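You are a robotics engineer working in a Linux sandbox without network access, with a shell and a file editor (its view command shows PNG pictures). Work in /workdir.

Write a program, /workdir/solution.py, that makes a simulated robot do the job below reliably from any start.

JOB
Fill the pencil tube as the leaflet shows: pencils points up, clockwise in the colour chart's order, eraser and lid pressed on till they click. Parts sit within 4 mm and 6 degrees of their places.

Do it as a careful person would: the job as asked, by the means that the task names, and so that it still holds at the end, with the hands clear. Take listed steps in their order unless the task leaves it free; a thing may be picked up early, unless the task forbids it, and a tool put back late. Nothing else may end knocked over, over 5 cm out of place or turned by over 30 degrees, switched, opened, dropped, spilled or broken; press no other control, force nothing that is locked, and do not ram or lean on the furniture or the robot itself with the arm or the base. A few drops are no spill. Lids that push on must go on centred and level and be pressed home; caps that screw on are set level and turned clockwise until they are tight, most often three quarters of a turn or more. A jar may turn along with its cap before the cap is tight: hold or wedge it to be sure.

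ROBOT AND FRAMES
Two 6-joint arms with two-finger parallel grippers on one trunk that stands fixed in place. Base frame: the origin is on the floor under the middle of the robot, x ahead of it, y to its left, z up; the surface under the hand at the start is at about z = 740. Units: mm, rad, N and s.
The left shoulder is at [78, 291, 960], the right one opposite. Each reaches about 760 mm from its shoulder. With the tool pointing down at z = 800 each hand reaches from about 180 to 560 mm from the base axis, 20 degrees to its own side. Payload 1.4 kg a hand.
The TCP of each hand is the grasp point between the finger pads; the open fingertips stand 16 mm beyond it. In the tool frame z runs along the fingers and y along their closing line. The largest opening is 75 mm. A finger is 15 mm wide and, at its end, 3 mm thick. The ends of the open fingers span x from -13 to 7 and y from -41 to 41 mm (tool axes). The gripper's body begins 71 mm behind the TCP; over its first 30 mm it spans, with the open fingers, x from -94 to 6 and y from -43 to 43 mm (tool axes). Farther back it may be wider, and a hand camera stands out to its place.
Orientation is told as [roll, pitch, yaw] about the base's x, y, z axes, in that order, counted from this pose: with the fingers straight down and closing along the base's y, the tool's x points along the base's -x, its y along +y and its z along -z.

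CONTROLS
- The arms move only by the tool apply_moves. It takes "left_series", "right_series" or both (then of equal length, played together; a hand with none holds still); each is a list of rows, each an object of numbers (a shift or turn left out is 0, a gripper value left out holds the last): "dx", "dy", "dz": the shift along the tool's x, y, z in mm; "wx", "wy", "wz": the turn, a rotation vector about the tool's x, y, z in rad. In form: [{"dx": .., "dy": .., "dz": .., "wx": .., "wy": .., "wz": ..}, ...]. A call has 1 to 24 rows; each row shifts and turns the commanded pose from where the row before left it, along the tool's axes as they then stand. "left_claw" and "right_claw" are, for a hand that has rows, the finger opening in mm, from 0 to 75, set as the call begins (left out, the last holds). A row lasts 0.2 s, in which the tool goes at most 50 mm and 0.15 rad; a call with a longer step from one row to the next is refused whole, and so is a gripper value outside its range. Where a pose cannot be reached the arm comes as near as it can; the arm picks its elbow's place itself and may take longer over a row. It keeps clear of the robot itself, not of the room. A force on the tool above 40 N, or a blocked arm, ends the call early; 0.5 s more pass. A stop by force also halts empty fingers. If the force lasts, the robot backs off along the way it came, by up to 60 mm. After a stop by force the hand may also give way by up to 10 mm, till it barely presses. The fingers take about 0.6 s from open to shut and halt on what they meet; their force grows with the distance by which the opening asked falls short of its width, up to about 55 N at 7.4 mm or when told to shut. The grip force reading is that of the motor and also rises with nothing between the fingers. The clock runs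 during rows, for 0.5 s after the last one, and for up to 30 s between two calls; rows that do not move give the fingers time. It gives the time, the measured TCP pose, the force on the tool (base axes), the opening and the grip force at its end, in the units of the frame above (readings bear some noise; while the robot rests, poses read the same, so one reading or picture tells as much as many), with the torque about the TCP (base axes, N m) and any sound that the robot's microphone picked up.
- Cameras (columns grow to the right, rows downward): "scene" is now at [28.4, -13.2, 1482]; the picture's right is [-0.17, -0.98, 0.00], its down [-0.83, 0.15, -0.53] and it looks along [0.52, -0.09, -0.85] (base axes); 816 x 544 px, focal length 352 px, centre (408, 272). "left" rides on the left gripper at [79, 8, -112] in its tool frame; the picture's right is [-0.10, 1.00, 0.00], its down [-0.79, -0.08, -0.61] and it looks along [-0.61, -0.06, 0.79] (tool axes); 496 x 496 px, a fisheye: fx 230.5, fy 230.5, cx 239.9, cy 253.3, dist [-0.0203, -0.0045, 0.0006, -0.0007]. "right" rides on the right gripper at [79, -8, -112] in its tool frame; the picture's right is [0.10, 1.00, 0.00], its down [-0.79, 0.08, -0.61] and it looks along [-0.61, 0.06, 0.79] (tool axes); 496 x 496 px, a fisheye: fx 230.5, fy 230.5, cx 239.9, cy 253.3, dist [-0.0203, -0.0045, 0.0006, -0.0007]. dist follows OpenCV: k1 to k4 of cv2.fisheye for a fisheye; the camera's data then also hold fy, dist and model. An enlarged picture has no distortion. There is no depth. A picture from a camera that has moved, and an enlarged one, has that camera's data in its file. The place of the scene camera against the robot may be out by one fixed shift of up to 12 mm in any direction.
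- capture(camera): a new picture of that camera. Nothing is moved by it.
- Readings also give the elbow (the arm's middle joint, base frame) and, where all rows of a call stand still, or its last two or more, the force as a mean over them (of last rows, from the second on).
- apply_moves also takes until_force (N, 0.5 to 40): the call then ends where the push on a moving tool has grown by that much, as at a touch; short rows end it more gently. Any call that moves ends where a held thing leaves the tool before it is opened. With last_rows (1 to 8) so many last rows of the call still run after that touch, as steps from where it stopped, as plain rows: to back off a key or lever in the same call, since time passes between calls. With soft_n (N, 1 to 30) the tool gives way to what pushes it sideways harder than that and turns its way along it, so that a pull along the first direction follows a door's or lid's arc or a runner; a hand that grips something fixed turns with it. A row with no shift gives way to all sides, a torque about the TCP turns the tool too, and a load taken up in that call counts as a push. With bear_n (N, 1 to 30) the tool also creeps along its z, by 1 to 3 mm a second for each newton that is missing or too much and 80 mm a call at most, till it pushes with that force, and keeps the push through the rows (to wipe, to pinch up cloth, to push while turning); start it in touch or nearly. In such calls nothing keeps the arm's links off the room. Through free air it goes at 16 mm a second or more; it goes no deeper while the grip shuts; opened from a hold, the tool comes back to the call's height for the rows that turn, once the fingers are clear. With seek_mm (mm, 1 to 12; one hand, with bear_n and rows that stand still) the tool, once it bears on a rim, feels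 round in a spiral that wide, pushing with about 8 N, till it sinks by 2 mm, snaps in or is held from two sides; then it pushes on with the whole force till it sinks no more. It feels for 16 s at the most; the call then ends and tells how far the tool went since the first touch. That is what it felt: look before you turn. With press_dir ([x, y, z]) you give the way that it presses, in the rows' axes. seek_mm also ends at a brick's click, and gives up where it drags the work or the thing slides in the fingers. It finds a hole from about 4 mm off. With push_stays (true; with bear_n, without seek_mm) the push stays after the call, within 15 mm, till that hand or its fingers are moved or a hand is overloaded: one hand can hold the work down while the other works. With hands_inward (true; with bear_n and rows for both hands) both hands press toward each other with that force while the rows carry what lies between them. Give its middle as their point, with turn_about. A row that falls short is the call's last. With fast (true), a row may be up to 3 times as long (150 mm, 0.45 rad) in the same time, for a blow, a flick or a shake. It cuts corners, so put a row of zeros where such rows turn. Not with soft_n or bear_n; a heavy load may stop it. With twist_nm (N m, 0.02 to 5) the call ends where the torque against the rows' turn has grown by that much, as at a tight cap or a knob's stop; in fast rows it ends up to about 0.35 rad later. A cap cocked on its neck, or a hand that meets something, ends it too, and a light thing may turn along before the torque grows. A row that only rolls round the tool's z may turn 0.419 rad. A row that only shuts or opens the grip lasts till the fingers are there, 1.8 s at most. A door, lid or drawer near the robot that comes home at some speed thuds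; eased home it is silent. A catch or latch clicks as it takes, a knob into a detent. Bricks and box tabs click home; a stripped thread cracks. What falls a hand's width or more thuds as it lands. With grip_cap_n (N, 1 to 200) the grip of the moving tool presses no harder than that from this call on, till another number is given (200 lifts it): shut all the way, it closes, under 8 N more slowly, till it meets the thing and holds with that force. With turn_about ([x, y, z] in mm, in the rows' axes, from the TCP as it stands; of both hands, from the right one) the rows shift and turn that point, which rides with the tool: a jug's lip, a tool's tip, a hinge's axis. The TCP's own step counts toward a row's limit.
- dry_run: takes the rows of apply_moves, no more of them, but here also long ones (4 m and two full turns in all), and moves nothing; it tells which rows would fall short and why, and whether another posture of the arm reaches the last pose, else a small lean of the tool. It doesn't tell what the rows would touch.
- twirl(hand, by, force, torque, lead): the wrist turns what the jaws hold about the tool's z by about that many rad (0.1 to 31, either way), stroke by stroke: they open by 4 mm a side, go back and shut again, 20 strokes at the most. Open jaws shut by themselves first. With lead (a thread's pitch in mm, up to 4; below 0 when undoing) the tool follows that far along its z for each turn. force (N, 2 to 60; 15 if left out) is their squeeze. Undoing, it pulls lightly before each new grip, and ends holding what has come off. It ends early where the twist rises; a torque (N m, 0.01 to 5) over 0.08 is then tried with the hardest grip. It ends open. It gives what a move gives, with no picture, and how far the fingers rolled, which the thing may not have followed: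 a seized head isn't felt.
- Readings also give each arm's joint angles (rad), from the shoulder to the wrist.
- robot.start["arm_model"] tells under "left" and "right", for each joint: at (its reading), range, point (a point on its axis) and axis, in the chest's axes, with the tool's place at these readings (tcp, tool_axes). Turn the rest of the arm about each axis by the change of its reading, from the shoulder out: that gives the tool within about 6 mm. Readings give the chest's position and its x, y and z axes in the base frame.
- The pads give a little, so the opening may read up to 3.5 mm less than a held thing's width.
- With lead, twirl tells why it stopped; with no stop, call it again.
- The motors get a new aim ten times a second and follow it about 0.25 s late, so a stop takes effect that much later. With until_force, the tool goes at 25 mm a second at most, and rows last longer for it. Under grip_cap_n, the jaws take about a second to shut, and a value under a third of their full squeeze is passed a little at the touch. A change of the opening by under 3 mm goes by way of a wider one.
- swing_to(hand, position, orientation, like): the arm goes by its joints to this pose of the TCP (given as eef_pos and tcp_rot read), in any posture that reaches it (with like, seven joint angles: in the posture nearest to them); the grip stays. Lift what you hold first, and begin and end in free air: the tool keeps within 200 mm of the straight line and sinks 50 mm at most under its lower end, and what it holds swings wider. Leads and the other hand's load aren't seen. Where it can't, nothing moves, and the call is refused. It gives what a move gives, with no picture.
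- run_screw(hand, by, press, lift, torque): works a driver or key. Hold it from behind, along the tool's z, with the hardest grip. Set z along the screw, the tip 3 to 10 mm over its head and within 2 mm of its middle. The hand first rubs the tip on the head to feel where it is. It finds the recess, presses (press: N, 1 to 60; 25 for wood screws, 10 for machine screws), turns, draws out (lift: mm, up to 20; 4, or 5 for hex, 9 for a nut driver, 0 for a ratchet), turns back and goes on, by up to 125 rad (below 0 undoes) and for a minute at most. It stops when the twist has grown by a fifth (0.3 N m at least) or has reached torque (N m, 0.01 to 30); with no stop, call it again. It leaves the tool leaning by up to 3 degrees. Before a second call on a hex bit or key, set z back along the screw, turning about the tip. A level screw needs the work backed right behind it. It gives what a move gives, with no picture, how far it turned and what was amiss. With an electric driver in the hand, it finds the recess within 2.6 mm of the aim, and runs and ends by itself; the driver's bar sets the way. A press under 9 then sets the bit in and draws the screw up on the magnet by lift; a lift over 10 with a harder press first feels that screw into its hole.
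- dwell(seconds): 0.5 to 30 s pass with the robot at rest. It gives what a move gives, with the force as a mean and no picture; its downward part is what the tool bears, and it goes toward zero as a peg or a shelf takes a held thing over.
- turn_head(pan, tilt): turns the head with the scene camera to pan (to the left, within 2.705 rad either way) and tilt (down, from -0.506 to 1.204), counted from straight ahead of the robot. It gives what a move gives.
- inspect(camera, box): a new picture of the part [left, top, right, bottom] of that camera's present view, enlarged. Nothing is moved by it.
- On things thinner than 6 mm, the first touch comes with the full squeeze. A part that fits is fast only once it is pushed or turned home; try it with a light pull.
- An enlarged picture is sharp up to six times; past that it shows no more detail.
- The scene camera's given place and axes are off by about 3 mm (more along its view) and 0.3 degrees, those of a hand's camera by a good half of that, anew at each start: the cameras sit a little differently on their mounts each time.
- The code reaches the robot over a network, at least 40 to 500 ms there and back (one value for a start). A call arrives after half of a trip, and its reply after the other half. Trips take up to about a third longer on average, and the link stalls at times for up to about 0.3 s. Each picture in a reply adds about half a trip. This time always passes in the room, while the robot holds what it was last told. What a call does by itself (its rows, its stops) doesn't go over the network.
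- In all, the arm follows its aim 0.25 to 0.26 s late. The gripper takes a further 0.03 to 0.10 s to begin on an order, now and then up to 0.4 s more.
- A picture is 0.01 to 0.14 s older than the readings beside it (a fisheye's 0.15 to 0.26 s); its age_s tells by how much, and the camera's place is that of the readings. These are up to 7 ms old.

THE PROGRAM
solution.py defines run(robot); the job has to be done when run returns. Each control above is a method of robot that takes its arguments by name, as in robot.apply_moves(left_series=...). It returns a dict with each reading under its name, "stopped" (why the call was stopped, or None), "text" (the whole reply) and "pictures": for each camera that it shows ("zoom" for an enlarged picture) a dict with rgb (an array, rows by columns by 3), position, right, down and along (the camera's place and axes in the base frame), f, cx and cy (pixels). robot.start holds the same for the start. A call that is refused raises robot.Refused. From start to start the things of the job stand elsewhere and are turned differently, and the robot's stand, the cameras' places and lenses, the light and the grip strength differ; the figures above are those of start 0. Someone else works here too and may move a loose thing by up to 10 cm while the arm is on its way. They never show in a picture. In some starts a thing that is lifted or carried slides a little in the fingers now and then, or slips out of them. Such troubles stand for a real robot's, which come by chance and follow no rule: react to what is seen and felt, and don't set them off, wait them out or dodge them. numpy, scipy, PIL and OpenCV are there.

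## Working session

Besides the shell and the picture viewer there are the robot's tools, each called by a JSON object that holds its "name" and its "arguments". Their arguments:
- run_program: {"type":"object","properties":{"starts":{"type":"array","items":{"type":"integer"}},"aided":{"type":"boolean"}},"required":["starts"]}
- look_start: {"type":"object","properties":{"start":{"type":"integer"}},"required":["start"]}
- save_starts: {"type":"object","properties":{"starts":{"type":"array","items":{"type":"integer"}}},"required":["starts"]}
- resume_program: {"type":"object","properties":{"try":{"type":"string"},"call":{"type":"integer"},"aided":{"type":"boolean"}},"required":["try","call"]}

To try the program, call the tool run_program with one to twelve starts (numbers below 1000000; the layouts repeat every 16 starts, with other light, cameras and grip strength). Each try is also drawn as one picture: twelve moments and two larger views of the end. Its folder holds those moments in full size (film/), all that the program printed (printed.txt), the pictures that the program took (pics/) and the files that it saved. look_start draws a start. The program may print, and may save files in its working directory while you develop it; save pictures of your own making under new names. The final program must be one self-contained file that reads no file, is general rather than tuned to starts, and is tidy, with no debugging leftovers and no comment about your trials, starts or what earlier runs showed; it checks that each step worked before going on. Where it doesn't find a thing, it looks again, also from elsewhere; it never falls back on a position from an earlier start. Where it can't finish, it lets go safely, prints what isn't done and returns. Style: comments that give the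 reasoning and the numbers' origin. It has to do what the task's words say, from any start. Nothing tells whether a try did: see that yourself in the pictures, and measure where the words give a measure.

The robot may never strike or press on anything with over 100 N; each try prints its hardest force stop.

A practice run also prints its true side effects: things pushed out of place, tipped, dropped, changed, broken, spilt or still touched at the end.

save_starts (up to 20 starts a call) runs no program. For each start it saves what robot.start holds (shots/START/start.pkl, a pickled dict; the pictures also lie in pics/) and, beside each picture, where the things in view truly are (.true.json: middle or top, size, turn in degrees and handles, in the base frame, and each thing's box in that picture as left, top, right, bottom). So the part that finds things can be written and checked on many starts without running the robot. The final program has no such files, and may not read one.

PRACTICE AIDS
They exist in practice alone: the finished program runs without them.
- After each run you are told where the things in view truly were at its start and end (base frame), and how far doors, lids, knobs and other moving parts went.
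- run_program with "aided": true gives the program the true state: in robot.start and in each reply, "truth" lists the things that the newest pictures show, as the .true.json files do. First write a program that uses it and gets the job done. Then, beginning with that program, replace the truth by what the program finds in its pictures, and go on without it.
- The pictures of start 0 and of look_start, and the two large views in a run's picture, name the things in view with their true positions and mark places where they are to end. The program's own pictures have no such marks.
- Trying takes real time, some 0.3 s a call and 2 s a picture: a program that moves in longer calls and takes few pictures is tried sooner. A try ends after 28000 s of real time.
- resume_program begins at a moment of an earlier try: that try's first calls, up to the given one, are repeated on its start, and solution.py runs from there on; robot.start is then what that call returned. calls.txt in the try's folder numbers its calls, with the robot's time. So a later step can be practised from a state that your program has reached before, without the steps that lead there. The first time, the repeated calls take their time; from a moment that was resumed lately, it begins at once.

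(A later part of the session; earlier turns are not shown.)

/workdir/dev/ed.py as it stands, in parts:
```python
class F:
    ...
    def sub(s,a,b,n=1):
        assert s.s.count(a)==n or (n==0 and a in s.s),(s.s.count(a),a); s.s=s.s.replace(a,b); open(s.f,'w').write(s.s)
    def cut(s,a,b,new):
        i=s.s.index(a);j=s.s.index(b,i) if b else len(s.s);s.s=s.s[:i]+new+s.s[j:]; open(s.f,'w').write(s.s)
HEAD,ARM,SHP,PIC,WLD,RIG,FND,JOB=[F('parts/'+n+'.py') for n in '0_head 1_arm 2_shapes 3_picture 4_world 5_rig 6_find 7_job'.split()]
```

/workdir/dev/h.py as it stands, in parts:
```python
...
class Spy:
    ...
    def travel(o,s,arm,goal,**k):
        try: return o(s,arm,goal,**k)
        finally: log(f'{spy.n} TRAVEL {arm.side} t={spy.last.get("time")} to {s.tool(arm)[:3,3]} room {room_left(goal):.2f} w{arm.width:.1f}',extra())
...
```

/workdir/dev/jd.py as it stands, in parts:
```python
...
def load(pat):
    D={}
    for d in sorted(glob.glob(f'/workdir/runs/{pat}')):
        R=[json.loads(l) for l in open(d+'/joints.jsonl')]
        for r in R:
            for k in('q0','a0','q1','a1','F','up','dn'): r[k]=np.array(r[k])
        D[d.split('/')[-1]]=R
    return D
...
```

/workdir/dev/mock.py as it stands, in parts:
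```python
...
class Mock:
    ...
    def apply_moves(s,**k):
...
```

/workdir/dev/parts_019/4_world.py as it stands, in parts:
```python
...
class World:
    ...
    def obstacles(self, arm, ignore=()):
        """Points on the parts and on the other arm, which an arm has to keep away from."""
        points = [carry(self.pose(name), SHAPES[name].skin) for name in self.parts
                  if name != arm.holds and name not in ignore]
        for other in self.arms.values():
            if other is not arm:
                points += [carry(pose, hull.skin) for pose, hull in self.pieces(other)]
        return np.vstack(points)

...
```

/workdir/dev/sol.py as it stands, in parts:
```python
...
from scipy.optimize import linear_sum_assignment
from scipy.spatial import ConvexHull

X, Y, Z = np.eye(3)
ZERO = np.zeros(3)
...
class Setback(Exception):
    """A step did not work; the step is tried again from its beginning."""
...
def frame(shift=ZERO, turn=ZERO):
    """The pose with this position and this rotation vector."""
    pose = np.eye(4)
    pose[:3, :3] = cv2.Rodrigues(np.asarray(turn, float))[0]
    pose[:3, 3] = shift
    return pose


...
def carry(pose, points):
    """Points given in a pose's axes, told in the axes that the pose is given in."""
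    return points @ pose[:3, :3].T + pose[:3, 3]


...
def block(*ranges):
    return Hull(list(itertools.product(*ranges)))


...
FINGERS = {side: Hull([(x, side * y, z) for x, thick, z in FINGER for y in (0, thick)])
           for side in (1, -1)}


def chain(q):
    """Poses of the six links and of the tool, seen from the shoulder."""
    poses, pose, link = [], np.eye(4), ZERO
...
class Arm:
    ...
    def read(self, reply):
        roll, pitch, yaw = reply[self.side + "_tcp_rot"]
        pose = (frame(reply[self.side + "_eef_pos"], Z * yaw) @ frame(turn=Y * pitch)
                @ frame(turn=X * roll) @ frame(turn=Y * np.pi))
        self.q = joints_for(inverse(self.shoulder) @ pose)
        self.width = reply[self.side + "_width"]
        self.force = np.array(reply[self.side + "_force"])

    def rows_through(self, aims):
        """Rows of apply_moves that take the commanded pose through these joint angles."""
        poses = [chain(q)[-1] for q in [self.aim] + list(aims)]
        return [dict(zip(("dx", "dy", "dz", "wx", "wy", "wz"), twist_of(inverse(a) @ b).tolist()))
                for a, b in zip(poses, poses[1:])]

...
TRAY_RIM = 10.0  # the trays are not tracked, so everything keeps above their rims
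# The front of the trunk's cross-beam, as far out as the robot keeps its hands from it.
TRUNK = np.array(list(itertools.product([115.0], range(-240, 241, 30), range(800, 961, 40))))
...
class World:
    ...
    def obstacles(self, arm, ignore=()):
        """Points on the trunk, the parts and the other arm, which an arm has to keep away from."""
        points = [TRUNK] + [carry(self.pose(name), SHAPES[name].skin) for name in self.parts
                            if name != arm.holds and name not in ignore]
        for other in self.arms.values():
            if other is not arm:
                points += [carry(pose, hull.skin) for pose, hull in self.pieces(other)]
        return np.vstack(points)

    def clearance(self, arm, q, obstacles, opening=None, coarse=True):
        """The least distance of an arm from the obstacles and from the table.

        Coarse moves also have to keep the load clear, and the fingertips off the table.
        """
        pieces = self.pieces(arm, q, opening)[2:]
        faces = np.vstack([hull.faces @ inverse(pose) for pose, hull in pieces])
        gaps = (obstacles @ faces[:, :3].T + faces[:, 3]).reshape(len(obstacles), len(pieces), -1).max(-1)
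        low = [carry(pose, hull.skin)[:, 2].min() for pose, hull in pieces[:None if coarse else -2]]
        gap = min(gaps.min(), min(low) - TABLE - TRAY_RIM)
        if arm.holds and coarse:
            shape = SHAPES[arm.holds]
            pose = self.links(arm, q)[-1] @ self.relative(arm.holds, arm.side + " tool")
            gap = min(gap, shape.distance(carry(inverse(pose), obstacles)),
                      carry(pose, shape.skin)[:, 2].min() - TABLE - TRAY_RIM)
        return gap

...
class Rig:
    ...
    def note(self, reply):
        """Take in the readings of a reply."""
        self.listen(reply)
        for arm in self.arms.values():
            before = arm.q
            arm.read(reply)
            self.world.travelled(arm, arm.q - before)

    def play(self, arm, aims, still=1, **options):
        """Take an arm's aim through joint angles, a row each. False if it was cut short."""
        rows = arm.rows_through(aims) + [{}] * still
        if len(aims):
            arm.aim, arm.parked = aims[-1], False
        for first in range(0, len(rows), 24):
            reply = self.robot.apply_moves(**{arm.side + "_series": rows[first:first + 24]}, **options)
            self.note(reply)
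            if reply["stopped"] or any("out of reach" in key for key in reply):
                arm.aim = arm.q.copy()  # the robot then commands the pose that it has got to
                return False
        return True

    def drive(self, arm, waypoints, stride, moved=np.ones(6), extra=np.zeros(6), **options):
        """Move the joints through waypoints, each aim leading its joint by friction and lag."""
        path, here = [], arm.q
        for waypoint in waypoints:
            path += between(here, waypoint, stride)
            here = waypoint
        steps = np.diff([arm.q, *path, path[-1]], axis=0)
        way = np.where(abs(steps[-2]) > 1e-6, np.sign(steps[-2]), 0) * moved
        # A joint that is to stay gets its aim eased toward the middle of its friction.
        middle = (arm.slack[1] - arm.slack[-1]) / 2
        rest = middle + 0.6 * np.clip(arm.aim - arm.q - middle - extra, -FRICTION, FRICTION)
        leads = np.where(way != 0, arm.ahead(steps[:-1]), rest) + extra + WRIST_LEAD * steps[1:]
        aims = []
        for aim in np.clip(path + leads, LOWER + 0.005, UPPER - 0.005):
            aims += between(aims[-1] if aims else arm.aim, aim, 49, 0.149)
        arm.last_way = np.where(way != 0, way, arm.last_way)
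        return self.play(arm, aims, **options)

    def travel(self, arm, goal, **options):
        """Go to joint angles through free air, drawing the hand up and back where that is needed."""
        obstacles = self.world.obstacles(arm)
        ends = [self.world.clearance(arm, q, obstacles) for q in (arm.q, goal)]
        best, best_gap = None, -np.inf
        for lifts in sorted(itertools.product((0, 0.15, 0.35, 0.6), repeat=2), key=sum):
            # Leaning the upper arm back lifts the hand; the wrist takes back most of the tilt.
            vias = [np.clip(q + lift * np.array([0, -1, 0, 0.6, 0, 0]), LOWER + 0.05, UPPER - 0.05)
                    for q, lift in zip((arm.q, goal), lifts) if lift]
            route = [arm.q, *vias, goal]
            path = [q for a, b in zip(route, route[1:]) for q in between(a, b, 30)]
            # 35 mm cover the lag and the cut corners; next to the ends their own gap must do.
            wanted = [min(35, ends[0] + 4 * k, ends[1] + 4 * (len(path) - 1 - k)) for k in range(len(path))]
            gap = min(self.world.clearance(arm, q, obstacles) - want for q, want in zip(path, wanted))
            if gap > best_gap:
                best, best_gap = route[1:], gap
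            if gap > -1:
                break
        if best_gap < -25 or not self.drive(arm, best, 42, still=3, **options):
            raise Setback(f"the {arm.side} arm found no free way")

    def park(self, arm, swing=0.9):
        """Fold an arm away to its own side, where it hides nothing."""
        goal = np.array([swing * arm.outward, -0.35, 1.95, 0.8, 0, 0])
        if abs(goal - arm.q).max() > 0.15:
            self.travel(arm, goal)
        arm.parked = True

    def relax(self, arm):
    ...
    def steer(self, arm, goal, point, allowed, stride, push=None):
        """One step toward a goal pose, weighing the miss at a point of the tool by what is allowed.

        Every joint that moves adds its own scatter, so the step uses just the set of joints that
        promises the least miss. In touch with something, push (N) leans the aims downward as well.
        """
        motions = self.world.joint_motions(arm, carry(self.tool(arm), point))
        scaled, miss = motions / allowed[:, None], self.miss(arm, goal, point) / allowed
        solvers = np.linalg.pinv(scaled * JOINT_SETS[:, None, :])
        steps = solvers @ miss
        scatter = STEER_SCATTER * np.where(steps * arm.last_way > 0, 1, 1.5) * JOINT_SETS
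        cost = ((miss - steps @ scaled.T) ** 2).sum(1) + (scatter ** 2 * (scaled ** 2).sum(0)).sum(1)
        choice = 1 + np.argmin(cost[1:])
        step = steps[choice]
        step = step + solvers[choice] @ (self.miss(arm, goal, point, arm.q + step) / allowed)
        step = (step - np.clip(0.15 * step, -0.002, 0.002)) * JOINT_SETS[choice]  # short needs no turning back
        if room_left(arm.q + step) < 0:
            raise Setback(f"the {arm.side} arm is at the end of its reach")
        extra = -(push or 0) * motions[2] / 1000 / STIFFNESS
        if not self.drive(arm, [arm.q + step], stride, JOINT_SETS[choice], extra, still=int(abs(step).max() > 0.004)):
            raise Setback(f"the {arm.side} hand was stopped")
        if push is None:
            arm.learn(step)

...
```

```bash
cd /workdir/dev; cat h.py; cat mock.py; cat ed.py
```

```text
"""dev harness"""
import sys,os,time,pickle,json,traceback,zlib
sys.path.insert(0,'/workdir/dev')
import sol
from sol import *
from t1 import draw
NAMES={'round stone holder':'holder','short card tube':'tube','ten-hole insert':'insert','round cap eraser':'eraser','tall clear lid':'lid',**{c+' drawing pencil':c for c in PENCILS}}
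np.set_printoptions(precision=1,suppress=True,linewidth=220)
LIGHT=False
class Spy:
    def __init__(s,robot,n=0): s.r=robot;s.n=n;s.start=robot.start;s.Refused=robot.Refused;s.truth={};s.wall={}
    def __getattr__(s,k):
        if k.startswith('__'): raise AttributeError(k)
        def call(**a):
            t=time.time();r=getattr(s.r,k)(**a);s.wall[k]=s.wall.get(k,0)+np.array([time.time()-t,1]);s.n+=1;s.last=r
            for p in r.get('pictures',{}).values(): s.data=p
            if r.get('heard'): log(f'{s.n} HEARD',r['heard'],k)
            if r.get('stopped'): log(f'{s.n} STOPPED',r['stopped'])
            for t in r.get('truth') or []: s.truth[NAMES.get(t['name'],t['name'])]={**t,'n':s.n}
            return r
        return call
def log(*a): print(*a,file=LOG)
def install(robot,n=0):
    global LOG,SPY
    LOG=open('log.txt','w',buffering=1);os.makedirs('L',exist_ok=True);SPY=spy=Spy(robot,n)
    def wrap_(cls,name,f):
        o=getattr(cls,name);setattr(cls,name,lambda s,*a,**k:f(o,s,*a,**k))
    Q={}
    def fit(o,s,pic,name):
        f=o(s,pic,name);Q[name]=f;Q['pic']=pic;return f
    wrap_(World,'fit',fit)
    def enl(o,s,cam,box):
        p=o(s,cam,box);Q['w']=LIGHT or pickle.dumps(s.world);return p
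    wrap_(Rig,'enlarged',enl)
    def save(s,cam,names):
        if LIGHT: return
        d=dict(spy.data);d['rgb']=cv2.imencode('.jpg',d['rgb'][:,:,::-1],[1,97])[1]
        open(f'L/{spy.n:04d}.pkl','wb').write(zlib.compress(pickle.dumps((cam,names,d,s.views[cam].wood,Q['w'],pickle.dumps(s.world))),1))
    def look(o,s,cam,names,*a,**k):
        t=time.process_time();r=o(s,cam,names,*a,**k);save(s,cam,names);w=s.world
        x=' '.join(f"{n}:"+(f"q{Q[n].quality:.2f}/{Q[n].count} d{np.linalg.norm(Q[n].twist[:3]):.1f}" if Q.get(n) else 'hid') for n in names[:4])
        n=names[0];b=PARTS[n].base if n!='holder' else None;e=''
        if w.knows(n) and w.parent[n] is not None and w.knows(b):
            T=w.relative(n,b);e=f'| {T[:3,3]} lean {(T[:2,2]*1e3).astype(int)} sd {np.sqrt(np.diag(w.doubt(n,b)[0])[:3])}'
        t=spy.truth.get(n)
        if t and w.knows(n) and t.get('n')==spy.n: e+=f' T{(np.array(t["centre"])-carry(w.pose(n),Z*SHAPES[n].height/2)).round().astype(int)}'
        log(f'{spy.n} LOOK {cam} f{spy.data["f"]:.0f} {x} {e}');return r
    wrap_(Rig,'look',look)
    def conf(o,s,name,g):
        r=o(s,name,g);cam=g.camera;poses=g.poses;save(s.rig,cam,[name]);log(f'{spy.n} CONFIRM {name} {r} g{g.score:.2f}',s.world.pose(name)[:3,3] if r else poses[0][:3,3]);return r
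    wrap_(Finder,'confirm',conf)
    def extra():
        r=spy.last;return (f" STOP {r['stopped']}" if r.get('stopped') else '')+''.join(f' [{k}: {v}]' for k,v in r.items() if not k.startswith(('left_','right_','chest','head','left joints','right joints')) and k not in('heard','stopped','text','time','pictures','truth'))
    def steer(o,s,arm,goal,point,allowed,stride,push=None):
        m=s.miss(arm,goal,point);f=lambda v,d=1:' '.join(f'{x:.{d}f}' for x in v)
        Q['push']=push
        try: o(s,arm,goal,point,allowed,stride,push)
        finally:
            Q['push']=None
            m2=s.miss(arm,goal,point)
            log(f'{spy.n}  s{arm.side[0]} {allowed[0]} {f(m[:3])} > {f(m2[:3])} r {f(m2[3:]*1e3,0)}',*([f"F {f(arm.force,0)} push {push:.0f} z {s.world.relative(arm.holds,PARTS[arm.holds].base)[2,3]:.1f}"] if push is not None else []),extra())
    wrap_(Rig,'steer',steer)
    def travel(o,s,arm,goal,**k):
        try: return o(s,arm,goal,**k)
        finally: log(f'{spy.n} TRAVEL {arm.side} t={spy.last.get("time")} to {s.tool(arm)[:3,3]} room {room_left(goal):.2f} w{arm.width:.1f}',extra())
    wrap_(Rig,'travel',travel)
    def claw(o,s,arm,*a,**k):
        o(s,arm,*a,**k);log(f'{spy.n} CLAW {arm.side} {a} w{arm.width} grip {spy.last[arm.side+"_gripper_force"]} F{arm.force}',extra())
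    wrap_(Rig,'claw',claw)
    for nm in('fit','take','approach','insert','sink','release','hand_over','recover','set_down'):
        def f(o,s,*a,nm=nm,**k):
            ck(s);log(f'{spy.n} == {nm}',*[x for x in a if isinstance(x,(str,float,int))]);return o(s,*a,**k)
        if hasattr(Job,nm): wrap_(Job,nm,f)
    JL=open('joints.jsonl','w',buffering=1)
    def play(o,s,arm,aims,*a,**k):
        q0,a0,n0=arm.q.copy(),arm.aim.copy(),spy.n;r=o(s,arm,aims,*a,**k);f=sys._getframe(3).f_code.co_name
        print(json.dumps(dict(n=spy.n,side=arm.side,by=f,holds=arm.holds,ok=r,rows=len(aims),push=None if Q.get('push') is None else float(Q['push']),**{k:np.round(v,5).tolist() for k,v in dict(q0=q0,a0=a0,q1=arm.q,a1=arm.aim,F=arm.force,up=arm.slack[1],dn=arm.slack[-1]).items()})),file=JL);return r
    wrap_(Rig,'play',play)
    sol.print=lambda *a:(log(spy.n,'PRINT',*a),print(spy.n,*a))
    return spy
def ck(job):
    if LIGHT: return
    r=job.rig.robot;job.rig.robot=None
    V={k:(v.rgb,dict(v.__dict__)) for k,v in job.rig.views.items()}
    for v in job.rig.views.values(): v.rgb=None
    open(f'L/ck{SPY.n:04d}.pkl','wb').write(zlib.compress(pickle.dumps(job),1));job.rig.robot=r
    for k,v in job.rig.views.items(): v.rgb=V[k][0]
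def restore(robot,run,n):
    spy=install(robot,n);job=pickle.loads(zlib.decompress(open(f'/workdir/runs/{run}/L/ck{n:04d}.pkl','rb').read()));job.rig.robot=spy;return job
"""offline stand-in: ideal kinematics + friction, fits from the truth. usage: mock.py starts.. [-e event]"""
import sys,os,glob,json,pickle,time,traceback
sys.path.insert(0,'/workdir/dev')
import h,sol
from h import *
rng=np.random.default_rng(1)
def truths(s):
    T={}
    for k in range(s%16,48,16):
        for f in glob.glob(f'/workdir/shots/{k}/pics/*true.json'):
            for t in json.load(open(f))['things']: T.setdefault(NAMES.get(t['name'],t['name']),t)
    T.update({k:v for k,v in json.load(open('/workdir/dev/extra.json')).get(str(s%16),{}).items() if k not in T})
    P={}
    for n,t in T.items():
        if n in PENCILS:
            a=np.radians(t['yaw']+90);ax=np.array([np.cos(a),np.sin(a),0]);P[n]=along(np.array(t['centre'])+Z*.4-87.5*ax,ax,np.cross(Z,ax))
        elif n in SHAPES: P[n]=frame([*t['centre'][:2],t['foot_top_z'][0]],Z*np.radians(t['yaw']))
    return P
class Mock:
    class Refused(Exception): pass
    def __init__(s,n,events=()):
        s.start=pickle.load(open(f'/workdir/shots/{n}/start.pkl','rb'));s.arms={k:Arm(k,s.start) for k in('left','right')}
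        s.views={k:Picture(k,v) for k,v in s.start['pictures'].items()};s.w=World(s.arms,s.views);s.t=0;s.events=list(events);s.gap={};s.n=0
        P=truths(n);s.missing=[k for k in SHAPES if k not in P]
        for k,p in P.items(): s.w.attach(k,None,p,np.zeros(6))
        s.snapped=set();s.grip={k:None for k in s.arms}
    def put(s,n,parent,pose): s.w.attach(n,parent,pose,np.zeros(6))
    def apply_moves(s,**k):
        r={'stopped':None,'text':''};w=s.w;s.n+=1
        for side,arm in s.arms.items():
            rows=k.get(side+'_series')
            if not rows: continue
            assert 1<=len(rows)<=24
            c=k.get(side+'_claw');other=s.arms['left' if side=='right' else 'right']
            if c is not None:
                assert 0<=c<=75
                if c>0:
                    arm.width=c;n=s.grip[side];s.grip[side]=arm.holds=None
                    if n and s.grip[other.side]!=n:
                        b=PARTS[n].base;T=w.relative(n,b);m=min(HOLES,key=lambda x:np.hypot(*(x-T[:3,3])[:2])) if n in PENCILS else Z*PARTS[n].mouth
                        if np.hypot(*(T[:3,3]-m)[:2])<3 and T[2,3]<m[2]: s.put(n,b,w.pose(b)@frame([*m[:2],PARTS[n].seat],Z*bearing(T[:,0])))
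                        else: p=w.pose(n);p=shifted(p,Z*(TABLE-carry(p,SHAPES[n].skin)[:,2].min()));s.put(n,None,p);log('MOCK set down',n,p[:3,3],p[:3,2])
                elif not s.grip[side]:
                    arm.width=0.;pad=carry(w.pose(side+' tool'),PAD)
                    for n in PARTS:
                        p=carry(inverse(w.pose(n)),pad) if w.knows(n) else [99]*3
                        if np.hypot(*p[:2])<11 and 0<p[2]<SHAPES[n].height and not(n=='tube' and p[2]>80):
                            arm.width=PARTS[n].width-.5;s.grip[side]=arm.holds=n;other.holds=None if other.holds==n else other.holds;s.put(n,side+' tool',w.pose(n))
            cmd=chain(arm.aim)[-1]
            for row in rows:
                tw=np.array([row.get(x,0) for x in('dx','dy','dz','wx','wy','wz')]);assert np.linalg.norm(tw[:3])<=50 and np.linalg.norm(tw[3:])<=.15,tw
                cmd=cmd@from_twist(tw);a=joints_for(cmd);s.t+=.2
                if a is None or room_left(a)<0: r['row out of reach']=1;arm.aim=arm.q.copy();break
                arm.aim=a;F=FRICTION+.0007*rng.standard_normal(6);arm.q=np.where(abs(a-arm.q)>FRICTION+1e-4,a-np.sign(a-arm.q)*F,arm.q)
                if len(rows)>6:
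                    pad=carry(w.pose(side+' tool'),PAD)
                    g=w.clearance(arm,arm.q,w.obstacles(arm,[other.holds]))
                    if g<8: s.gap[s.n]=min(s.gap.get(s.n,99),round(float(g)))
            n=arm.holds
            if n and PARTS[n].press and n not in s.snapped and w.knows(PARTS[n].base):
                T=w.relative(n,PARTS[n].base)
                if np.hypot(*T[:2,3])<3 and T[2,3]<PARTS[n].seat+.8: r['heard']='snap';s.snapped.add(n)
            for e in list(s.events):
                if e(s,arm,r): s.events.remove(e)
        for side,arm in s.arms.items():
            T=w.pose(side+' tool')@frame(turn=-Y*np.pi)
            r.update({side+'_eef_pos':T[:3,3].tolist(),side+'_tcp_rot':[np.arctan2(T[2,1],T[2,2]),-np.arcsin(T[2,0]),np.arctan2(T[1,0],T[0,0])],side+'_width':arm.width,side+'_force':[0,0,0],side+'_gripper_force':0})
        r['time']=round(s.t,1);return r
    def data(s,camera,T,**k):
        d=dict(s.start['pictures'][camera]);d.update(position=T[:3,3],right=T[:3,0],down=T[:3,1],along=T[:3,2],**k);return d
    def capture(s,camera): return {'pictures':{camera:s.data(camera,s.w.pose(camera))}}
    def inspect(s,camera,box):
        v=s.views[camera];l,t,r,b=box;assert r>l and b>t and l>=0 and t>=0 and r<=v.size[0] and b<=v.size[1],box
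        if v.fisheye is not None: raise_=max(np.hypot(x-v.centre[0],y-v.centre[1]) for x in(l,r) for y in(t,b))>250;assert not raise_,box
        k=min(v.size[0]/(r-l),v.size[1]/(b-t));c=np.array([l+r,t+b])/2
        if v.fisheye is None: return {'pictures':{'zoom':s.data(camera,s.w.pose(camera),f=v.focal*k,cx=(v.centre[0]-c[0])*k+v.size[0]/2,cy=(v.centre[1]-c[1])*k+v.size[1]/2)}}
        u=(np.array([[x,y] for x in(l,r) for y in(t,b)])-v.centre)/v.focal;a=np.linalg.norm(u,axis=1,keepdims=True)+1e-9;u=u*np.tan(a*(1+.022*a*a))/a
        f=496/np.ptp(u,axis=0).max();m=(u.max(0)+u.min(0))/2
        return {'pictures':{'zoom':s.data(camera,s.w.pose(camera),f=f,cx=248-f*m[0],cy=248-f*m[1],model=None)}}
def fit(s,pic,name):
    start=s.relative(name,pic.camera);prior,m=s.doubt(name,pic.camera);prior+=np.diag(FIT_FLOOR**2)
    o,_=s.visible(pic,name,start,s.blinds(pic.camera))
    if len(o.points)<10: return None
    true=M.w.relative(name,pic.camera);tw=twist_of(inverse(start)@true)
    if name!='insert': tw=twist_of(inverse(start)@true@frame(turn=-Z*bearing((inverse(start)@true)[:,0])))
    else: a=bearing((inverse(start)@true)[:,0]);tw=twist_of(inverse(start)@true@frame(turn=-Z*round(a/.62832)*.62832))
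    _,_,S,_=in_picture(pic,start,o);N=S.T@S/(0.6+.08*np.linalg.norm(S[:,:3],axis=1).mean())**2*.5;C=np.linalg.inv(np.linalg.inv(prior)+N);est=C@N@tw
    ok=est@np.linalg.solve(prior,est)<25
    return Fit(name,pic.camera,.8 if ok else .3,len(S),est,C,prior,s.covariance@m.T@np.linalg.inv(prior),start)
def find(s,names,pictures,racked=False):
    list(pictures)
    for n in names:
        s.world.forget(n)
        if M.w.knows(n) and M.w.parent[n] is None: s.world.attach(n,None,M.w.pose(n),spread(3,.004));s.rig.look('scene',[n])
    return all(s.world.knows(n) for n in names)
def moved(name,d):
    def e(s,arm,r):
        if np.linalg.norm(s.w.pose(arm.side+' tool')[:3,3]-s.w.pose(name)[:3,3])<(260 if name=='holder' else 200) and (name=='holder')==bool(arm.holds):
            s.put(name,None,shifted(s.w.pose(name),np.array(d)));log('MOCK moved',name);return 1
    return e
def drop(name,place,yaw,lying=True,after=6):
    c=[0]
    def e(s,arm,r):
        c[0]+=arm.holds==name
        if c[0]>after:
            ax=np.array([np.cos(yaw),np.sin(yaw),0]);s.put(name,None,along(np.array([*place,TABLE+SHAPES[name].radius]),ax,np.cross(Z,ax)) if lying else frame([*place,TABLE]))
            s.grip[arm.side]=arm.holds=None;arm.width=0.;r['stopped']='left the tool';arm.aim=arm.q.copy();log('MOCK dropped',name);return 1
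    return e
def like(o):
    def f(s,c,p):
        if c!='wood': return o(s,c,p)
        p=carry(s.pose,p);ok=(p[:,0]>300)&(p[:,0]<730)
        for n in M.w.parts:
            if not M.w.parent[n]: ok&=np.linalg.norm(p[:,None,:2]-carry(M.w.pose(n),SHAPES[n].skin)[::4,:2],axis=2).min(1)>(30 if n in PENCILS else 10)
        return ok*1.
    return f
Picture.like=like(Picture.like)
if __name__=='__main__':
    a=sys.argv[1:];ev=a[a.index('-e')+1] if '-e' in a else '';only=a[a.index('-p')+1].split(',') if '-p' in a else None
    n=int(a[0]);d=f'/workdir/mock/{n}';os.makedirs(d,exist_ok=True);os.chdir(d)
    World.fit=fit;Finder.find=find;h.LIGHT=True
    if only: 
        o=Job.persist;Job.persist=lambda s,k:o(s,k) if k in only or k not in PENCILS else True
    M=Mock(n,eval('['+ev+']'));t=time.time()
    try: sol.run(install(M))
    except Exception: print(traceback.format_exc(limit=-3))
    print('start',n,'calls',h.SPY.n,'t',round(time.time()-t),'missing',M.missing,'gaps',sorted(M.gap.items(),key=lambda x:x[1])[:4])
class F:
    def __init__(s,f): s.f='/workdir/dev/'+f; s.s=open(s.f).read()
    def sub(s,a,b,n=1):
        assert s.s.count(a)==n or (n==0 and a in s.s),(s.s.count(a),a); s.s=s.s.replace(a,b); open(s.f,'w').write(s.s)
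    def cut(s,a,b,new):
        i=s.s.index(a);j=s.s.index(b,i) if b else len(s.s);s.s=s.s[:i]+new+s.s[j:]; open(s.f,'w').write(s.s)
HEAD,ARM,SHP,PIC,WLD,RIG,FND,JOB=[F('parts/'+n+'.py') for n in '0_head 1_arm 2_shapes 3_picture 4_world 5_rig 6_find 7_job'.split()]
```

```bash
cd /workdir/dev; cat parts/2_shapes.py parts/3_picture.py; ls /workdir; ls /workdir/tries 2>/dev/null | tail
```

```text
# ------------------------------------------------------------------ the parts

Outline = namedtuple("Outline", "points tangents outward spins")
SMOOTH, LINE = 0, 1  # a profile's corner shows only against the background, or always


class Shape:
    """A part that is round about its z axis, with z = 0 at its foot.

    profiles: runs of (radius, height, SMOOTH or LINE), outward along the underside, then up
    shells:   (inner radius, outer radius, foot, top) of what is solid and cannot be seen through
    clear:    further shells, which can be seen through
    paints:   (colour, points that show this colour from any side)
    marks:    circles (middle, radius) off the axis, which tell how the part is turned
    loose_edge: by how much the true outline may be wider or narrower all round
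    pitch:    the distance between the points on long flanks
    """

    def __init__(self, profiles, shells, paints, clear=(), marks=(), loose_edge=0.03, pitch=12):
        self.profiles = [np.array(profile, float) for profile in profiles]
        self.shells = np.array(shells, float)
        self.paints = [(colour, np.array(points, float)) for colour, points in paints]
        self.marks, self.loose_edge, self.pitch = marks, loose_edge, pitch
        self.solids = np.array([*shells, *clear], float)
        self.radius, self.height = self.solids[:, 1].max(), self.solids[:, 3].max()
        self.skin = np.vstack([circle(outer, z, int(outer / 2) + 3) for _, outer, foot, top in self.solids
                               for z in np.linspace(foot, top, int((top - foot) // 15) + 2)])

    def outline(self, eye):
        """Points on the lines that the part shows to an eye at this place, hidden or not."""
        rows = [row for profile in self.profiles for row in self.profile_lines(profile, eye)]
        for middle, radius in self.marks:
            rows += [(middle + radius * out, np.cross(Z, out), ZERO, middle) for out in circle(1, 0, 8)]
        return Outline(*np.array(rows).transpose(1, 0, 2))

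    def profile_lines(self, profile, eye):
        toward, distance = unit(eye * [1, 1, 0]), np.hypot(*eye[:2])
        sideways = np.cross(Z, toward)
        corners = profile[:, :2]
        normals = unit(np.diff(corners, axis=0)[:, ::-1] * [1, -1])
        # A band of the surface faces the eye where slope * cos(angle from the eye's side) > least.
        slope = normals[:, 0] * distance
        least = normals[:, 0] * corners[:-1, 0] - normals[:, 1] * (eye[2] - corners[:-1, 1])
        for k in np.flatnonzero(abs(least) < slope):  # bands that turn away: straight flanks
            cosine, run = least[k] / slope[k], corners[k + 1] - corners[k]
            length = np.linalg.norm(run)
            count = int(min(length / 1.5, 4 + length / self.pitch))
            for side in (1, -1):
                out = toward * cosine + sideways * side * np.sqrt(1 - cosine ** 2)
                for r, z in corners[k] + run * (np.arange(count)[:, None] + 0.5) / max(count, 1):
                    yield (out * r + Z * z, unit(out * run[0] + Z * run[1]),
                           out * normals[k, 0] + Z * normals[k, 1], ZERO)
        for k, (r, z, kind) in enumerate(profile[1:-1]):  # corners: arcs, with more points on wide ones
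            count = 2 * int(4 * np.sqrt(r))
            angles = 2 * np.pi * (np.arange(count) + 0.5) / count
            before, after = slope[k:k + 2, None] * np.cos(angles) > least[k:k + 2, None]
            brink, normal = before != after, unit(normals[k] + normals[k + 1])
            outs = np.outer(np.cos(angles), toward) + np.outer(np.sin(angles), sideways)
            rounds = np.outer(np.cos(angles), sideways) - np.outer(np.sin(angles), toward)
            for i in np.flatnonzero(brink | (before & (kind == LINE))):
                yield outs[i] * r + Z * z, rounds[i], (outs[i] * normal[0] + Z * normal[1]) * brink[i], ZERO

    def hides(self, points, eye, margin):
        """Which points (own axes) lie behind the part, grown by margin, as seen from eye."""
        inner, outer, foot, top = (self.shells + margin * np.array([-1, 1, -1, 1])).T[:, :, None]
        ray = eye - points
        rise = np.where(abs(ray[:, 2]) < 1e-6, 1e-6, ray[:, 2])
        first, last = np.sort(np.clip([(foot - points[:, 2]) / rise, (top - points[:, 2]) / rise], 0, 1), axis=0)
        nearest = -(points[:, :2] * ray[:, :2]).sum(1) / ((ray[:, :2] ** 2).sum(1) + 1e-9)
        at_first, at_last, at_nearest = (np.linalg.norm(points[:, :2] + t[..., None] * ray[:, :2], axis=-1)
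                                         for t in (first, last, np.clip(nearest, first, last)))
        return ((last > first) & (at_nearest < outer) & (np.maximum(at_first, at_last) > inner)).any(0)

    def distance(self, points):
        """The least distance of points (own axes) from the part, taken as solid."""
        _, outer, foot, top = self.solids.T[:, :, None]
        beside = np.hypot(points[:, 0], points[:, 1]) - outer
        beyond = np.maximum(foot - points[:, 2], points[:, 2] - top)
        return np.hypot(np.maximum(beside, 0), np.maximum(beyond, 0)).min()


def on_axis(*heights):
    return [(0, 0, z) for z in heights]


# Colours as red, green and blue over those of the table's wood in the same camera, which
# takes out the light and the camera's cast. All sizes were measured in enlarged pictures.
COLOURS = {"red": (0.9, 0.31, 0.34), "orange": (1.1, 0.69, 0.31), "yellow": (1.12, 1.1, 0.27),
           "green": (0.31, 0.85, 0.51), "teal": (0.21, 0.9, 1.18), "blue": (0.27, 0.47, 1.35),
           "purple": (0.54, 0.39, 1.1), "pink": (1.1, 0.73, 1.24), "brown": (0.52, 0.4, 0.34),
           "black": (0.23, 0.27, 0.31), "stone": (0.64, 0.8, 1.05), "card": (0.98, 0.65, 0.26),
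           "ivory": (0.97, 1.09, 1.3), "rubber": (0.59, 1.05, 1.02), "cedar": (1.05, 1.05, 1.03),
           "wood": (1.0, 1.0, 1.0)}
# Clockwise from above, as the colour chart prints them and as steps 5 to 7 of the leaflet list them.
PENCILS = ("red", "orange", "yellow", "green", "teal", "blue", "purple", "pink", "brown", "black")
HOLES = circle(18.6, 79.8, 10)  # the holes' mouths in the insert, anticlockwise

SHAPES = {
    "holder": Shape([[(0, 0, SMOOTH), (57.5, 0, SMOOTH), (57.5, 26.1, SMOOTH), (56.3, 28.9, SMOOTH),
                      (53.5, 30, SMOOTH), (30.7, 30, LINE), (29.9, 27, SMOOTH), (29.9, 9.4, LINE),
                      (0, 9.4, SMOOTH)]],
                    [(30.7, 57.5, 0, 27), (30.7, 55, 27, 30)], [("stone", circle(44, 30, 12))]),
    "tube": Shape([[(0, 0, SMOOTH), (28.6, 0, SMOOTH), (28.6, 62.6, LINE), (28.6, 65.6, LINE),
                    (28.6, 68, SMOOTH), (27.0, 68, SMOOTH), (27.0, 88, SMOOTH), (25.6, 88, LINE),
                    (25.6, 2, SMOOTH)]],
                  [(25.6, 28.6, 0, 68), (25.6, 27.0, 68, 88), (0, 25.6, 0, 2)],
                  [("card", circle(26.6, 80, 12))]),
    "insert": Shape([[(0, 0, SMOOTH), (24.8, 0, SMOOTH), (24.8, 79.8, LINE), (6.05, 79.8, SMOOTH),
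                      (6.05, 104, SMOOTH), (2.6, 104, SMOOTH), (2.6, 111, SMOOTH), (1.6, 112, SMOOTH),
                      (0, 112, SMOOTH)]],
                    [(0, 24.8, 0, 79.8), (0, 6.05, 79.8, 104), (0, 2.6, 104, 112)],
                    [("ivory", on_axis(10, 20, 30, 40, 85, 92, 99))],
                    marks=[(hole, 5.55) for hole in HOLES]),
    "eraser": Shape([[(0, 0, SMOOTH), (7.7, 0, SMOOTH), (8.5, 0.8, SMOOTH), (8.5, 21.5, SMOOTH),
                      (7.8, 23.3, SMOOTH), (6.0, 24, SMOOTH), (0, 24, SMOOTH)]],
                    [(0, 8.5, 0, 22), (0, 7, 22, 24)], [("rubber", on_axis(2, 7, 12, 17, 22))]),
    "lid": Shape([[(27.3, 0.4, SMOOTH), (29.2, 0.4, SMOOTH), (29.2, 5.3, LINE), (29.2, 6, SMOOTH)],
                  [(29.3, 113, SMOOTH), (29.3, 114, LINE), (29.3, 122, SMOOTH), (25.4, 122, LINE),
                   (25.4, 120, SMOOTH)]],
                 [(27.3, 29.2, 0.4, 5.3), (25.4, 29.3, 114, 122)], [("card", circle(27.3, 120, 12))],
                 clear=[(27.3, 29.3, 5.3, 114)]),
}
# A pencil is six-sided, 7 mm over the flats and 8 over the corners, so its flanks are loose.
SHAPES.update({
    name: Shape([[(0, 0, SMOOTH), (2.8, 0, SMOOTH), (3.7, 0.9, SMOOTH), (3.7, 156.8, LINE),
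                  (0.4, 175, SMOOTH), (0, 175, SMOOTH)]],
                [(0, 3.8, 0, 157), (0, 0.5, 157, 175)],
                [(name, on_axis(*np.linspace(4, 152, 12))), ("cedar", on_axis(162, 166))],
                loose_edge=0.25, pitch=7) for name in PENCILS})


# ------------------------------------------------------------------ pictures

DIRECTIONS = 8  # edge directions that are told apart in the coarse search


def colour_features(tint):
    """Hue and brightness of colours, scaled so that shading moves them by about 1."""
    total = tint.sum(-1, keepdims=True) + 0.05
    return np.concatenate([tint / total / 0.07, np.log(total) / 0.6], axis=-1)


class Picture:
    """One picture, with its lens and the maps that the outline search reads."""

    def __init__(self, camera, data, wood=None):
        self.camera = camera
        self.pose = from_axes(data["position"], data["right"], data["down"], data["along"])
        self.pose = from_twist(twist_of(self.pose))  # the axes come rounded: square them up
        self.focal, self.centre = data["f"], np.array([data["cx"], data["cy"]])
        self.fisheye = data["dist"] if data.get("model") == "fisheye" else None
        self.rgb = data["rgb"].astype(np.float32)
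        self.size = np.array(self.rgb.shape[1::-1])
        self.wood = self.wood_colour() if wood is None else wood
        self.likenesses = {}

    def project(self, points):
        """Pixels of points given in the camera's axes."""
        across, depth = points[..., :2], np.maximum(points[..., 2:], 1)
        if self.fisheye is None:
            return across * (self.focal / depth) + self.centre
        radius = np.linalg.norm(across, axis=-1, keepdims=True) + 1e-9
        angle = np.arctan2(radius, depth)
        bent = angle * np.polyval([*self.fisheye[::-1], 1], angle ** 2)
        return across * (self.focal * bent / radius) + self.centre

    def cells(self, points):
        """Columns and rows of the pixels nearest to points given in the camera's axes."""
        pixels = np.moveaxis(self.project(points), -1, 0)
        return [np.clip(values + 0.5, 0, size - 1).astype(int) for values, size in zip(pixels, self.size)]

    def like(self, colour, points):
        """0 to 1 for points in the camera's axes: how like this colour the picture is there."""
        x, y = self.cells(points)
        return self.likeness(colour)[y, x] / 255

    def shows(self, points, border=4):
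        """Which points (camera's axes) fall into the picture; a fisheye ends 61 degrees out."""
        pixels = self.project(points)
        inside = ((pixels > border) & (pixels < self.size - 1 - border)).all(-1)
        return inside & (unit(points)[..., 2] > np.cos(np.radians(61)))

    def sample(self, pixels):
        return cv2.remap(self.rgb, pixels.astype(np.float32), None, cv2.INTER_LINEAR,
                         borderMode=cv2.BORDER_REPLICATE)

    def wood_colour(self):
        """The usual colour among the warm, moderately saturated spots of the table in view."""
        spots = carry(inverse(self.pose), table_grid(10))
        colours = self.sample(self.project(spots[self.shows(spots)])[None])[0] + 1
        steps = -np.diff(np.log(colours), axis=1)
        return np.median(colours[((steps > 0.1) & (steps < 0.65)).all(1)], axis=0)

    @cached_property
    def features(self):
        return colour_features(cv2.GaussianBlur(self.rgb, (0, 0), 0.6) / self.wood)

    def likeness(self, colour):
        """Map of how like this colour the pixels are, 0 to 255."""
        if colour not in self.likenesses:
            gap = self.features - colour_features(np.float32(COLOURS[colour]))
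            self.likenesses[colour] = (255 * np.exp(-0.5 * np.einsum("ijk,ijk->ij", gap, gap))).astype(np.uint8)
        return self.likenesses[colour]

    @cached_property
    def edge_maps(self):
        """For each direction, a map of how clearly an edge runs that way, 0 to 255."""
        smooth = cv2.GaussianBlur(self.rgb, (0, 0), 0.8)
        dx, dy = (cv2.Sobel(smooth, -1, *order, scale=1 / 8) for order in ((1, 0), (0, 1)))
        xx, yy, xy = (np.einsum("ijk,ijk->ij", a, b) for a, b in ((dx, dx), (dy, dy), (dx, dy)))
        scale = 1 / (xx + yy + self.faint ** 2)
        plus, cross = (xx - yy) * scale, 2 * xy * scale  # the gradient's doubled angle
        doubled = 2 * np.pi * np.arange(DIRECTIONS) / DIRECTIONS
        return [cv2.addWeighted(plus, 400 * np.cos(a), cross, 400 * np.sin(a), -145, dtype=cv2.CV_8U)
                for a in doubled]

    @property
    def faint(self):
        """The gradient (levels per pixel) that the wood's grain and the noise reach."""
        return 0.018 * self.wood.mean()

    def edges_near(self, pixels, normals, reach):
        """For each pixel the offset along its normal to the likeliest edge, and its clearness."""
        offsets = np.arange(-np.ceil(reach) - 2, np.ceil(reach) + 2.1, 0.5)
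        line = pixels[:, None] + offsets[:, None] * normals[:, None]
        tangents = (normals[:, ::-1] * [1, -1])[:, None]
        strip = np.mean([self.sample(line + k * tangents) for k in (-1.5, 0, 1.5)], axis=0)
        slope = 2 * np.linalg.norm(gaussian_filter1d(strip, 1.4, axis=1, order=1), axis=2)
        before, here, after = slope[:, :-2], slope[:, 1:-1], slope[:, 2:]
        peak = (here >= before) & (here > after) & (abs(offsets[1:-1]) <= reach)
        best = np.argmax(peak * here * np.exp(-(offsets[1:-1] / reach) ** 2), axis=1)
        peak, before, here, after = (a[np.arange(len(best)), best] for a in (peak, before, here, after))
        between_samples = 0.25 * (before - after) / np.minimum(before - 2 * here + after, -1e-6)
        return ((offsets[1:-1][best] + between_samples) * peak,
                peak * here ** 2 / (here ** 2 + self.faint ** 2))


def table_grid(step):
    """Spots on the table wherever an arm could work, out to 780 mm from a shoulder."""
    x, y = np.meshgrid(np.arange(230, 800, step), np.arange(-720, 560, step))
    spots = np.column_stack([x.ravel(), y.ravel(), np.full(x.size, TABLE)])
    return spots[np.hypot(spots[:, 0] - 60, abs(spots[:, 1]) - 300) < 780]


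def point_motions(outline):
    """How each outline point moves with a twist of its part; turning a round part moves none."""
    motions = np.zeros((len(outline.points), 3, 6))
    motions[:, :, :3] = np.eye(3)
    for k, (axis, arms) in enumerate(zip((X, Y, Z), (outline.points, outline.points, outline.spins))):
        motions[:, :, 3 + k] = np.cross(axis, arms)
    return motions


def in_picture(picture, pose, outline):
    """Pixels and unit normals of an outline, and the normal shifts per twist and per swelling."""
    points = carry(pose, outline.points)
    pixels = picture.project(points)
    per_mm = np.stack([picture.project(points + 0.1 * axis) - pixels for axis in pose[:3, :3].T], axis=-1) / 0.1
    normals = unit(np.einsum("nij,nj->ni", per_mm, outline.tangents))[:, ::-1] * [1, -1]
    across = np.einsum("ni,nij->nj", normals, per_mm)
    swelling = np.sign((across * outline.outward).sum(1)) * np.linalg.norm(across, axis=1)
    return pixels, normals, np.einsum("nj,njk->nk", across, point_motions(outline)), swelling


class Template:
    """A part's outline and paint at one pose, to be scored at many poses near it."""

    def __init__(self, picture, pose, outline, paints):
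        _, normals, self.shifts, _ = in_picture(picture, pose, outline)
        direction = np.round(np.arctan2(normals[:, 1], normals[:, 0]) * DIRECTIONS / np.pi) % DIRECTIONS
        self.picture = picture
        self.maps = picture.edge_maps + [picture.likeness(colour) for colour, _ in paints]
        self.layers = np.concatenate([direction] + [np.full(len(spots), DIRECTIONS + k)
                                                    for k, (_, spots) in enumerate(paints)]).astype(int)
        points = np.vstack([outline.points] + [spots for _, spots in paints])
        painted = self.layers >= DIRECTIONS
        self.weights = np.where(painted, 0.3 / max(painted.sum(), 1), 0.7 / len(normals)) / 255
        spins = np.vstack([outline.spins, np.zeros((painted.sum(), 3))])
        self.points = carry(pose, points)
        self.motions = pose[:3, :3] @ point_motions(Outline(points, None, None, spins))

    def scores(self, twists, leeway):
        """0 to 1 for each twist, letting every point miss by up to leeway pixels."""
        moved = self.points + (twists @ self.motions.reshape(-1, 6).T).reshape(len(twists), -1, 3)
        x, y = self.picture.cells(moved)
        left, top = max(x.min() - leeway, 0), max(y.min() - leeway, 0)
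        window = np.s_[top:y.max() + leeway + 1, left:x.max() + leeway + 1]
        brush = np.ones((2 * leeway + 1,) * 2, np.uint8)
        maps = np.array([cv2.dilate(layer[window], brush) for layer in self.maps])
        return maps[self.layers, y - top, x - left] @ self.weights

    def search(self, covariance, count=1500):
        """The best twist within a covariance: a swarm of trials, drawn ever closer together."""
        random = np.random.default_rng(0)
        root = np.linalg.cholesky(covariance)
        modes = root @ np.linalg.svd(self.shifts @ root, full_matrices=False)[2].T
        sweep = np.percentile(abs(self.shifts @ modes), 95, axis=0) + 1e-9  # pixels per sigma
        leeway = 1
        while np.prod(np.maximum(2.5 * sweep / leeway, 1)) > count:
            leeway = int(leeway * 1.3) + 1
        count = int(np.clip(20 * np.prod(np.maximum(2.5 * sweep / leeway, 1)), 200, count))
        trials = 1.4 * random.standard_normal((count, len(sweep)))
        while True:
            merit = self.scores(trials @ modes.T, leeway) - 0.004 * (trials ** 2).sum(1)
            best = trials[np.argsort(-merit)[:count // 12]]
            if leeway == 0:
                return modes @ best[0]
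            scatter = np.minimum(0.6 * leeway / sweep, 0.5) * random.standard_normal((11, *best.shape))
            trials, leeway = np.vstack([best, *(best + scatter)]), leeway // 2

dev
mock
pics
runs
shots
solution.py
start0
v
```

```bash
cd /workdir/dev; cp -r parts parts_021; cat > /tmp/e1.py <<'EOF'
from ed import *
# ---- commanded pose kept in step
HEAD.sub('''from scipy.spatial import ConvexHull
''','''from scipy.spatial import ConvexHull
from scipy.spatial.transform import Rotation
''')
ARM.sub('''        self.width = reply[self.side + "_width"]
''','''        self.posture = list(reply[self.side + "_joint angles"])
        self.width = reply[self.side + "_width"]
''')
ARM.sub('''           for side in (1, -1)}
''','''           for side in (1, -1)}
HAND = np.vstack([hull.skin for link, hull in PIECES if link == 6])
# The robot keeps its hands out of these blocks (found with dry_run): beam, chest and shoulders.
TRUNK = [block((-200, 160), (-440, 440), (0, 850)), block((-200, 125), (-385, 385), (850, 1040))]
''')
ARM.sub('''    def rows_through(self, aims):''','''    def trunk_gap(self, q):
        """How far the hand is from the trunk at these readings."""
        hand = carry(self.shoulder @ chain(q)[-1], HAND)
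        return min((hand @ hull.faces[:, :3].T + hull.faces[:, 3]).max(1).min() for hull in TRUNK)

    def rows_through(self, aims):''')
WLD.cut('# The front of the trunk','\nFit = ','''TRUNK_MARGIN = 15.0  # an aim leads the hand by up to 7 mm, and steering strays as far again
''')
WLD.sub('"""Points on the trunk, the parts and the other arm, which an arm has to keep away from."""','"""Points on the parts and on the other arm, which an arm has to keep away from."""')
WLD.sub('''        points = [TRUNK] + [carry(self.pose(name), SHAPES[name].skin) for name in self.parts
                            if name != arm.holds and name not in ignore]''','''        points = [carry(self.pose(name), SHAPES[name].skin) for name in self.parts
                  if name != arm.holds and name not in ignore]''')
WLD.sub('"""The least distance of an arm from the obstacles and from the table.','"""The least distance of an arm from the obstacles, the table and the trunk.')
WLD.sub('gap = min(gaps.min(), min(low) - TABLE - TRAY_RIM)','gap = min(gaps.min(), min(low) - TABLE - TRAY_RIM, arm.trunk_gap(q) - TRUNK_MARGIN)')
RIG.cut('    def play(self','    def drive(','''    def anchor(self, arm, aim):
        """Set the robot's commanded pose outright, as rows can only shift it from where it is."""
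        pose = arm.shoulder @ chain(aim)[-1] @ frame(turn=-Y * np.pi)
        arm.aim = aim
        with suppress(self.robot.Refused):
            self.note(self.robot.swing_to(
                hand=arm.side, position=pose[:3, 3].tolist(), like=arm.posture,
                orientation=Rotation.from_matrix(pose[:3, :3]).as_euler("xyz").tolist()))

    def play(self, arm, aims, still=1, **options):
        """Take an arm's aim through joint angles, a row each. Tells why, if it was cut short."""
        rows = arm.rows_through(aims) + [{}] * still
        if len(aims):
            arm.aim, arm.parked = aims[-1], False
        for first in range(0, len(rows), 24):
            options[arm.side + "_series"] = rows[first:first + 24]
            reply = self.robot.apply_moves(**options)
            self.note(reply)
            why = reply["stopped"] or next((key for key in reply if "out of reach" in key), None)
            if why:  # a stop changes what both arms are commanded to
                for each in self.arms.values():
                    self.anchor(each, each.q)
                return why
        return None

''')
RIG.sub('''        if best_gap < -25 or not self.drive(arm, best, 42, still=3, **options):
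            raise Setback(f"the {arm.side} arm found no free way")
''','''        if best_gap < -25:
            raise Setback(f"the {arm.side} arm found no free way")
        if why := self.drive(arm, best, 42, still=3, **options):
            raise Setback(f"the {arm.side} arm was stopped: {why}")
''')
RIG.sub('''            self.travel(arm, goal)
        arm.parked = True''','''            self.travel(arm, goal)
            self.anchor(arm, arm.aim)  # hundreds of rows add up to some thousandths of a rad
        arm.parked = True''')
RIG.sub('''        if not self.drive(arm, [arm.q + step], stride, JOINT_SETS[choice], extra, still=int(abs(step).max() > 0.004)):
            raise Setback(f"the {arm.side} hand was stopped")
''','''        still = int(abs(step).max() > 0.004)
        if why := self.drive(arm, [arm.q + step], stride, JOINT_SETS[choice], extra, still=still):
            raise Setback(f"the {arm.side} arm was stopped: {why}")
''')
EOF
python /tmp/e1.py; python --version; grep -n "out of reach" -r /workdir/runs/020_15/log.txt | head -3; grep -n "STOPPED" /workdir/runs/020_*/log.txt | cut -c1-250 | head -5; python - <<'EOF'
import pickle
s=pickle.load(open('/workdir/shots/0/start.pkl','rb'));print([k for k in s]);print(s['left_joint angles'])
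EOF
```

```text
Python 3.13.15
/workdir/runs/020_start14/log.txt:552:508 STOPPED stopped in row 8 (left hand): the held thing left the tool; the commanded pose is now the measured one
/workdir/runs/020_start25/log.txt:695:650 STOPPED stopped in row 11 (right hand): the held thing left the tool; the commanded pose is now the measured one
['stopped', 'text', 'time', 'left_eef_pos', 'left_tcp_rot', 'left_force', 'left_ft_torque', 'left_width', 'left_gripper_force', 'left_joint angles', 'left_elbow', 'right_eef_pos', 'right_tcp_rot', 'right_force', 'right_ft_torque', 'right_width', 'right_gripper_force', 'right_joint angles', 'right_elbow', 'chest position', 'chest axes', 'head pan, tilt', 'pictures', 'arm_model']
[0.473, 0.161, 0.0, 1.573, 1.403, 1.562, 0.468]Traceback (most recent call last):
  File "/tmp/e1.py", line 1, in <module>
    from ed import *
ModuleNotFoundError: No module named 'ed'
grep: /workdir/runs/020_15/log.txt: No such file or directory
```

```bash
cd /workdir/dev; PYTHONPATH=. python /tmp/e1.py; grep -h "reach\|body" /workdir/runs/020_start15/log.txt | cut -c1-330 | head -4;  grep -h "reach" /workdir/runs/0*/log.txt | cut -c1-330 | grep -v body | head -5
```

```text
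32  sr 1.8 3.6 0.1 -24.5 > -0.5 0.2 -5.4 r -3 5 -15  [right hand out of reach, approached as far as the arm can: row 2 (row 2: the arm would meet the robot's body; short by 7.0 mm and 0.017 rad)]
48  sr 1.8 5.7 0.2 -23.1 > 0.7 0.2 -6.5 r -2 4 -6  [right hand out of reach, approached as far as the arm can: row 2 (row 2: the arm would meet the robot's body; short by 8.0 mm and 0.017 rad)]
64  sr 1.8 4.2 0.8 -22.9 > -2.0 -0.4 -4.0 r -3 8 24  [right hand out of reach, approached as far as the arm can: row 2 (row 2: the arm would meet the robot's body; short by 6.0 mm and 0.017 rad)]
82  sr 1.8 2.5 -0.6 -1.4 > 3.6 -0.7 -0.5 r 2 -18 3  [right hand out of reach, approached as far as the arm can: row 1 (row 1: the arm would meet the robot's body; short by 8.0 mm and 0.052 rad)]
112 CLAW right (32,) w32.2 grip 0.2 F[-0.6 -0.2  0.5]  [right hand out of reach, approached as far as the arm can: row 1 (row 1: the arm can't take that pose from this posture; short by 0.0 mm and 0.087 rad)] [stops so far: 1, the hardest at 40 N]
512 PRINT yellow: no hand reaches both the yellow and the insert
514 PRINT yellow: no hand reaches both the yellow and the insert
183 PRINT eraser: the right arm cannot reach that far
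185 PRINT eraser: the right arm cannot reach that far
```

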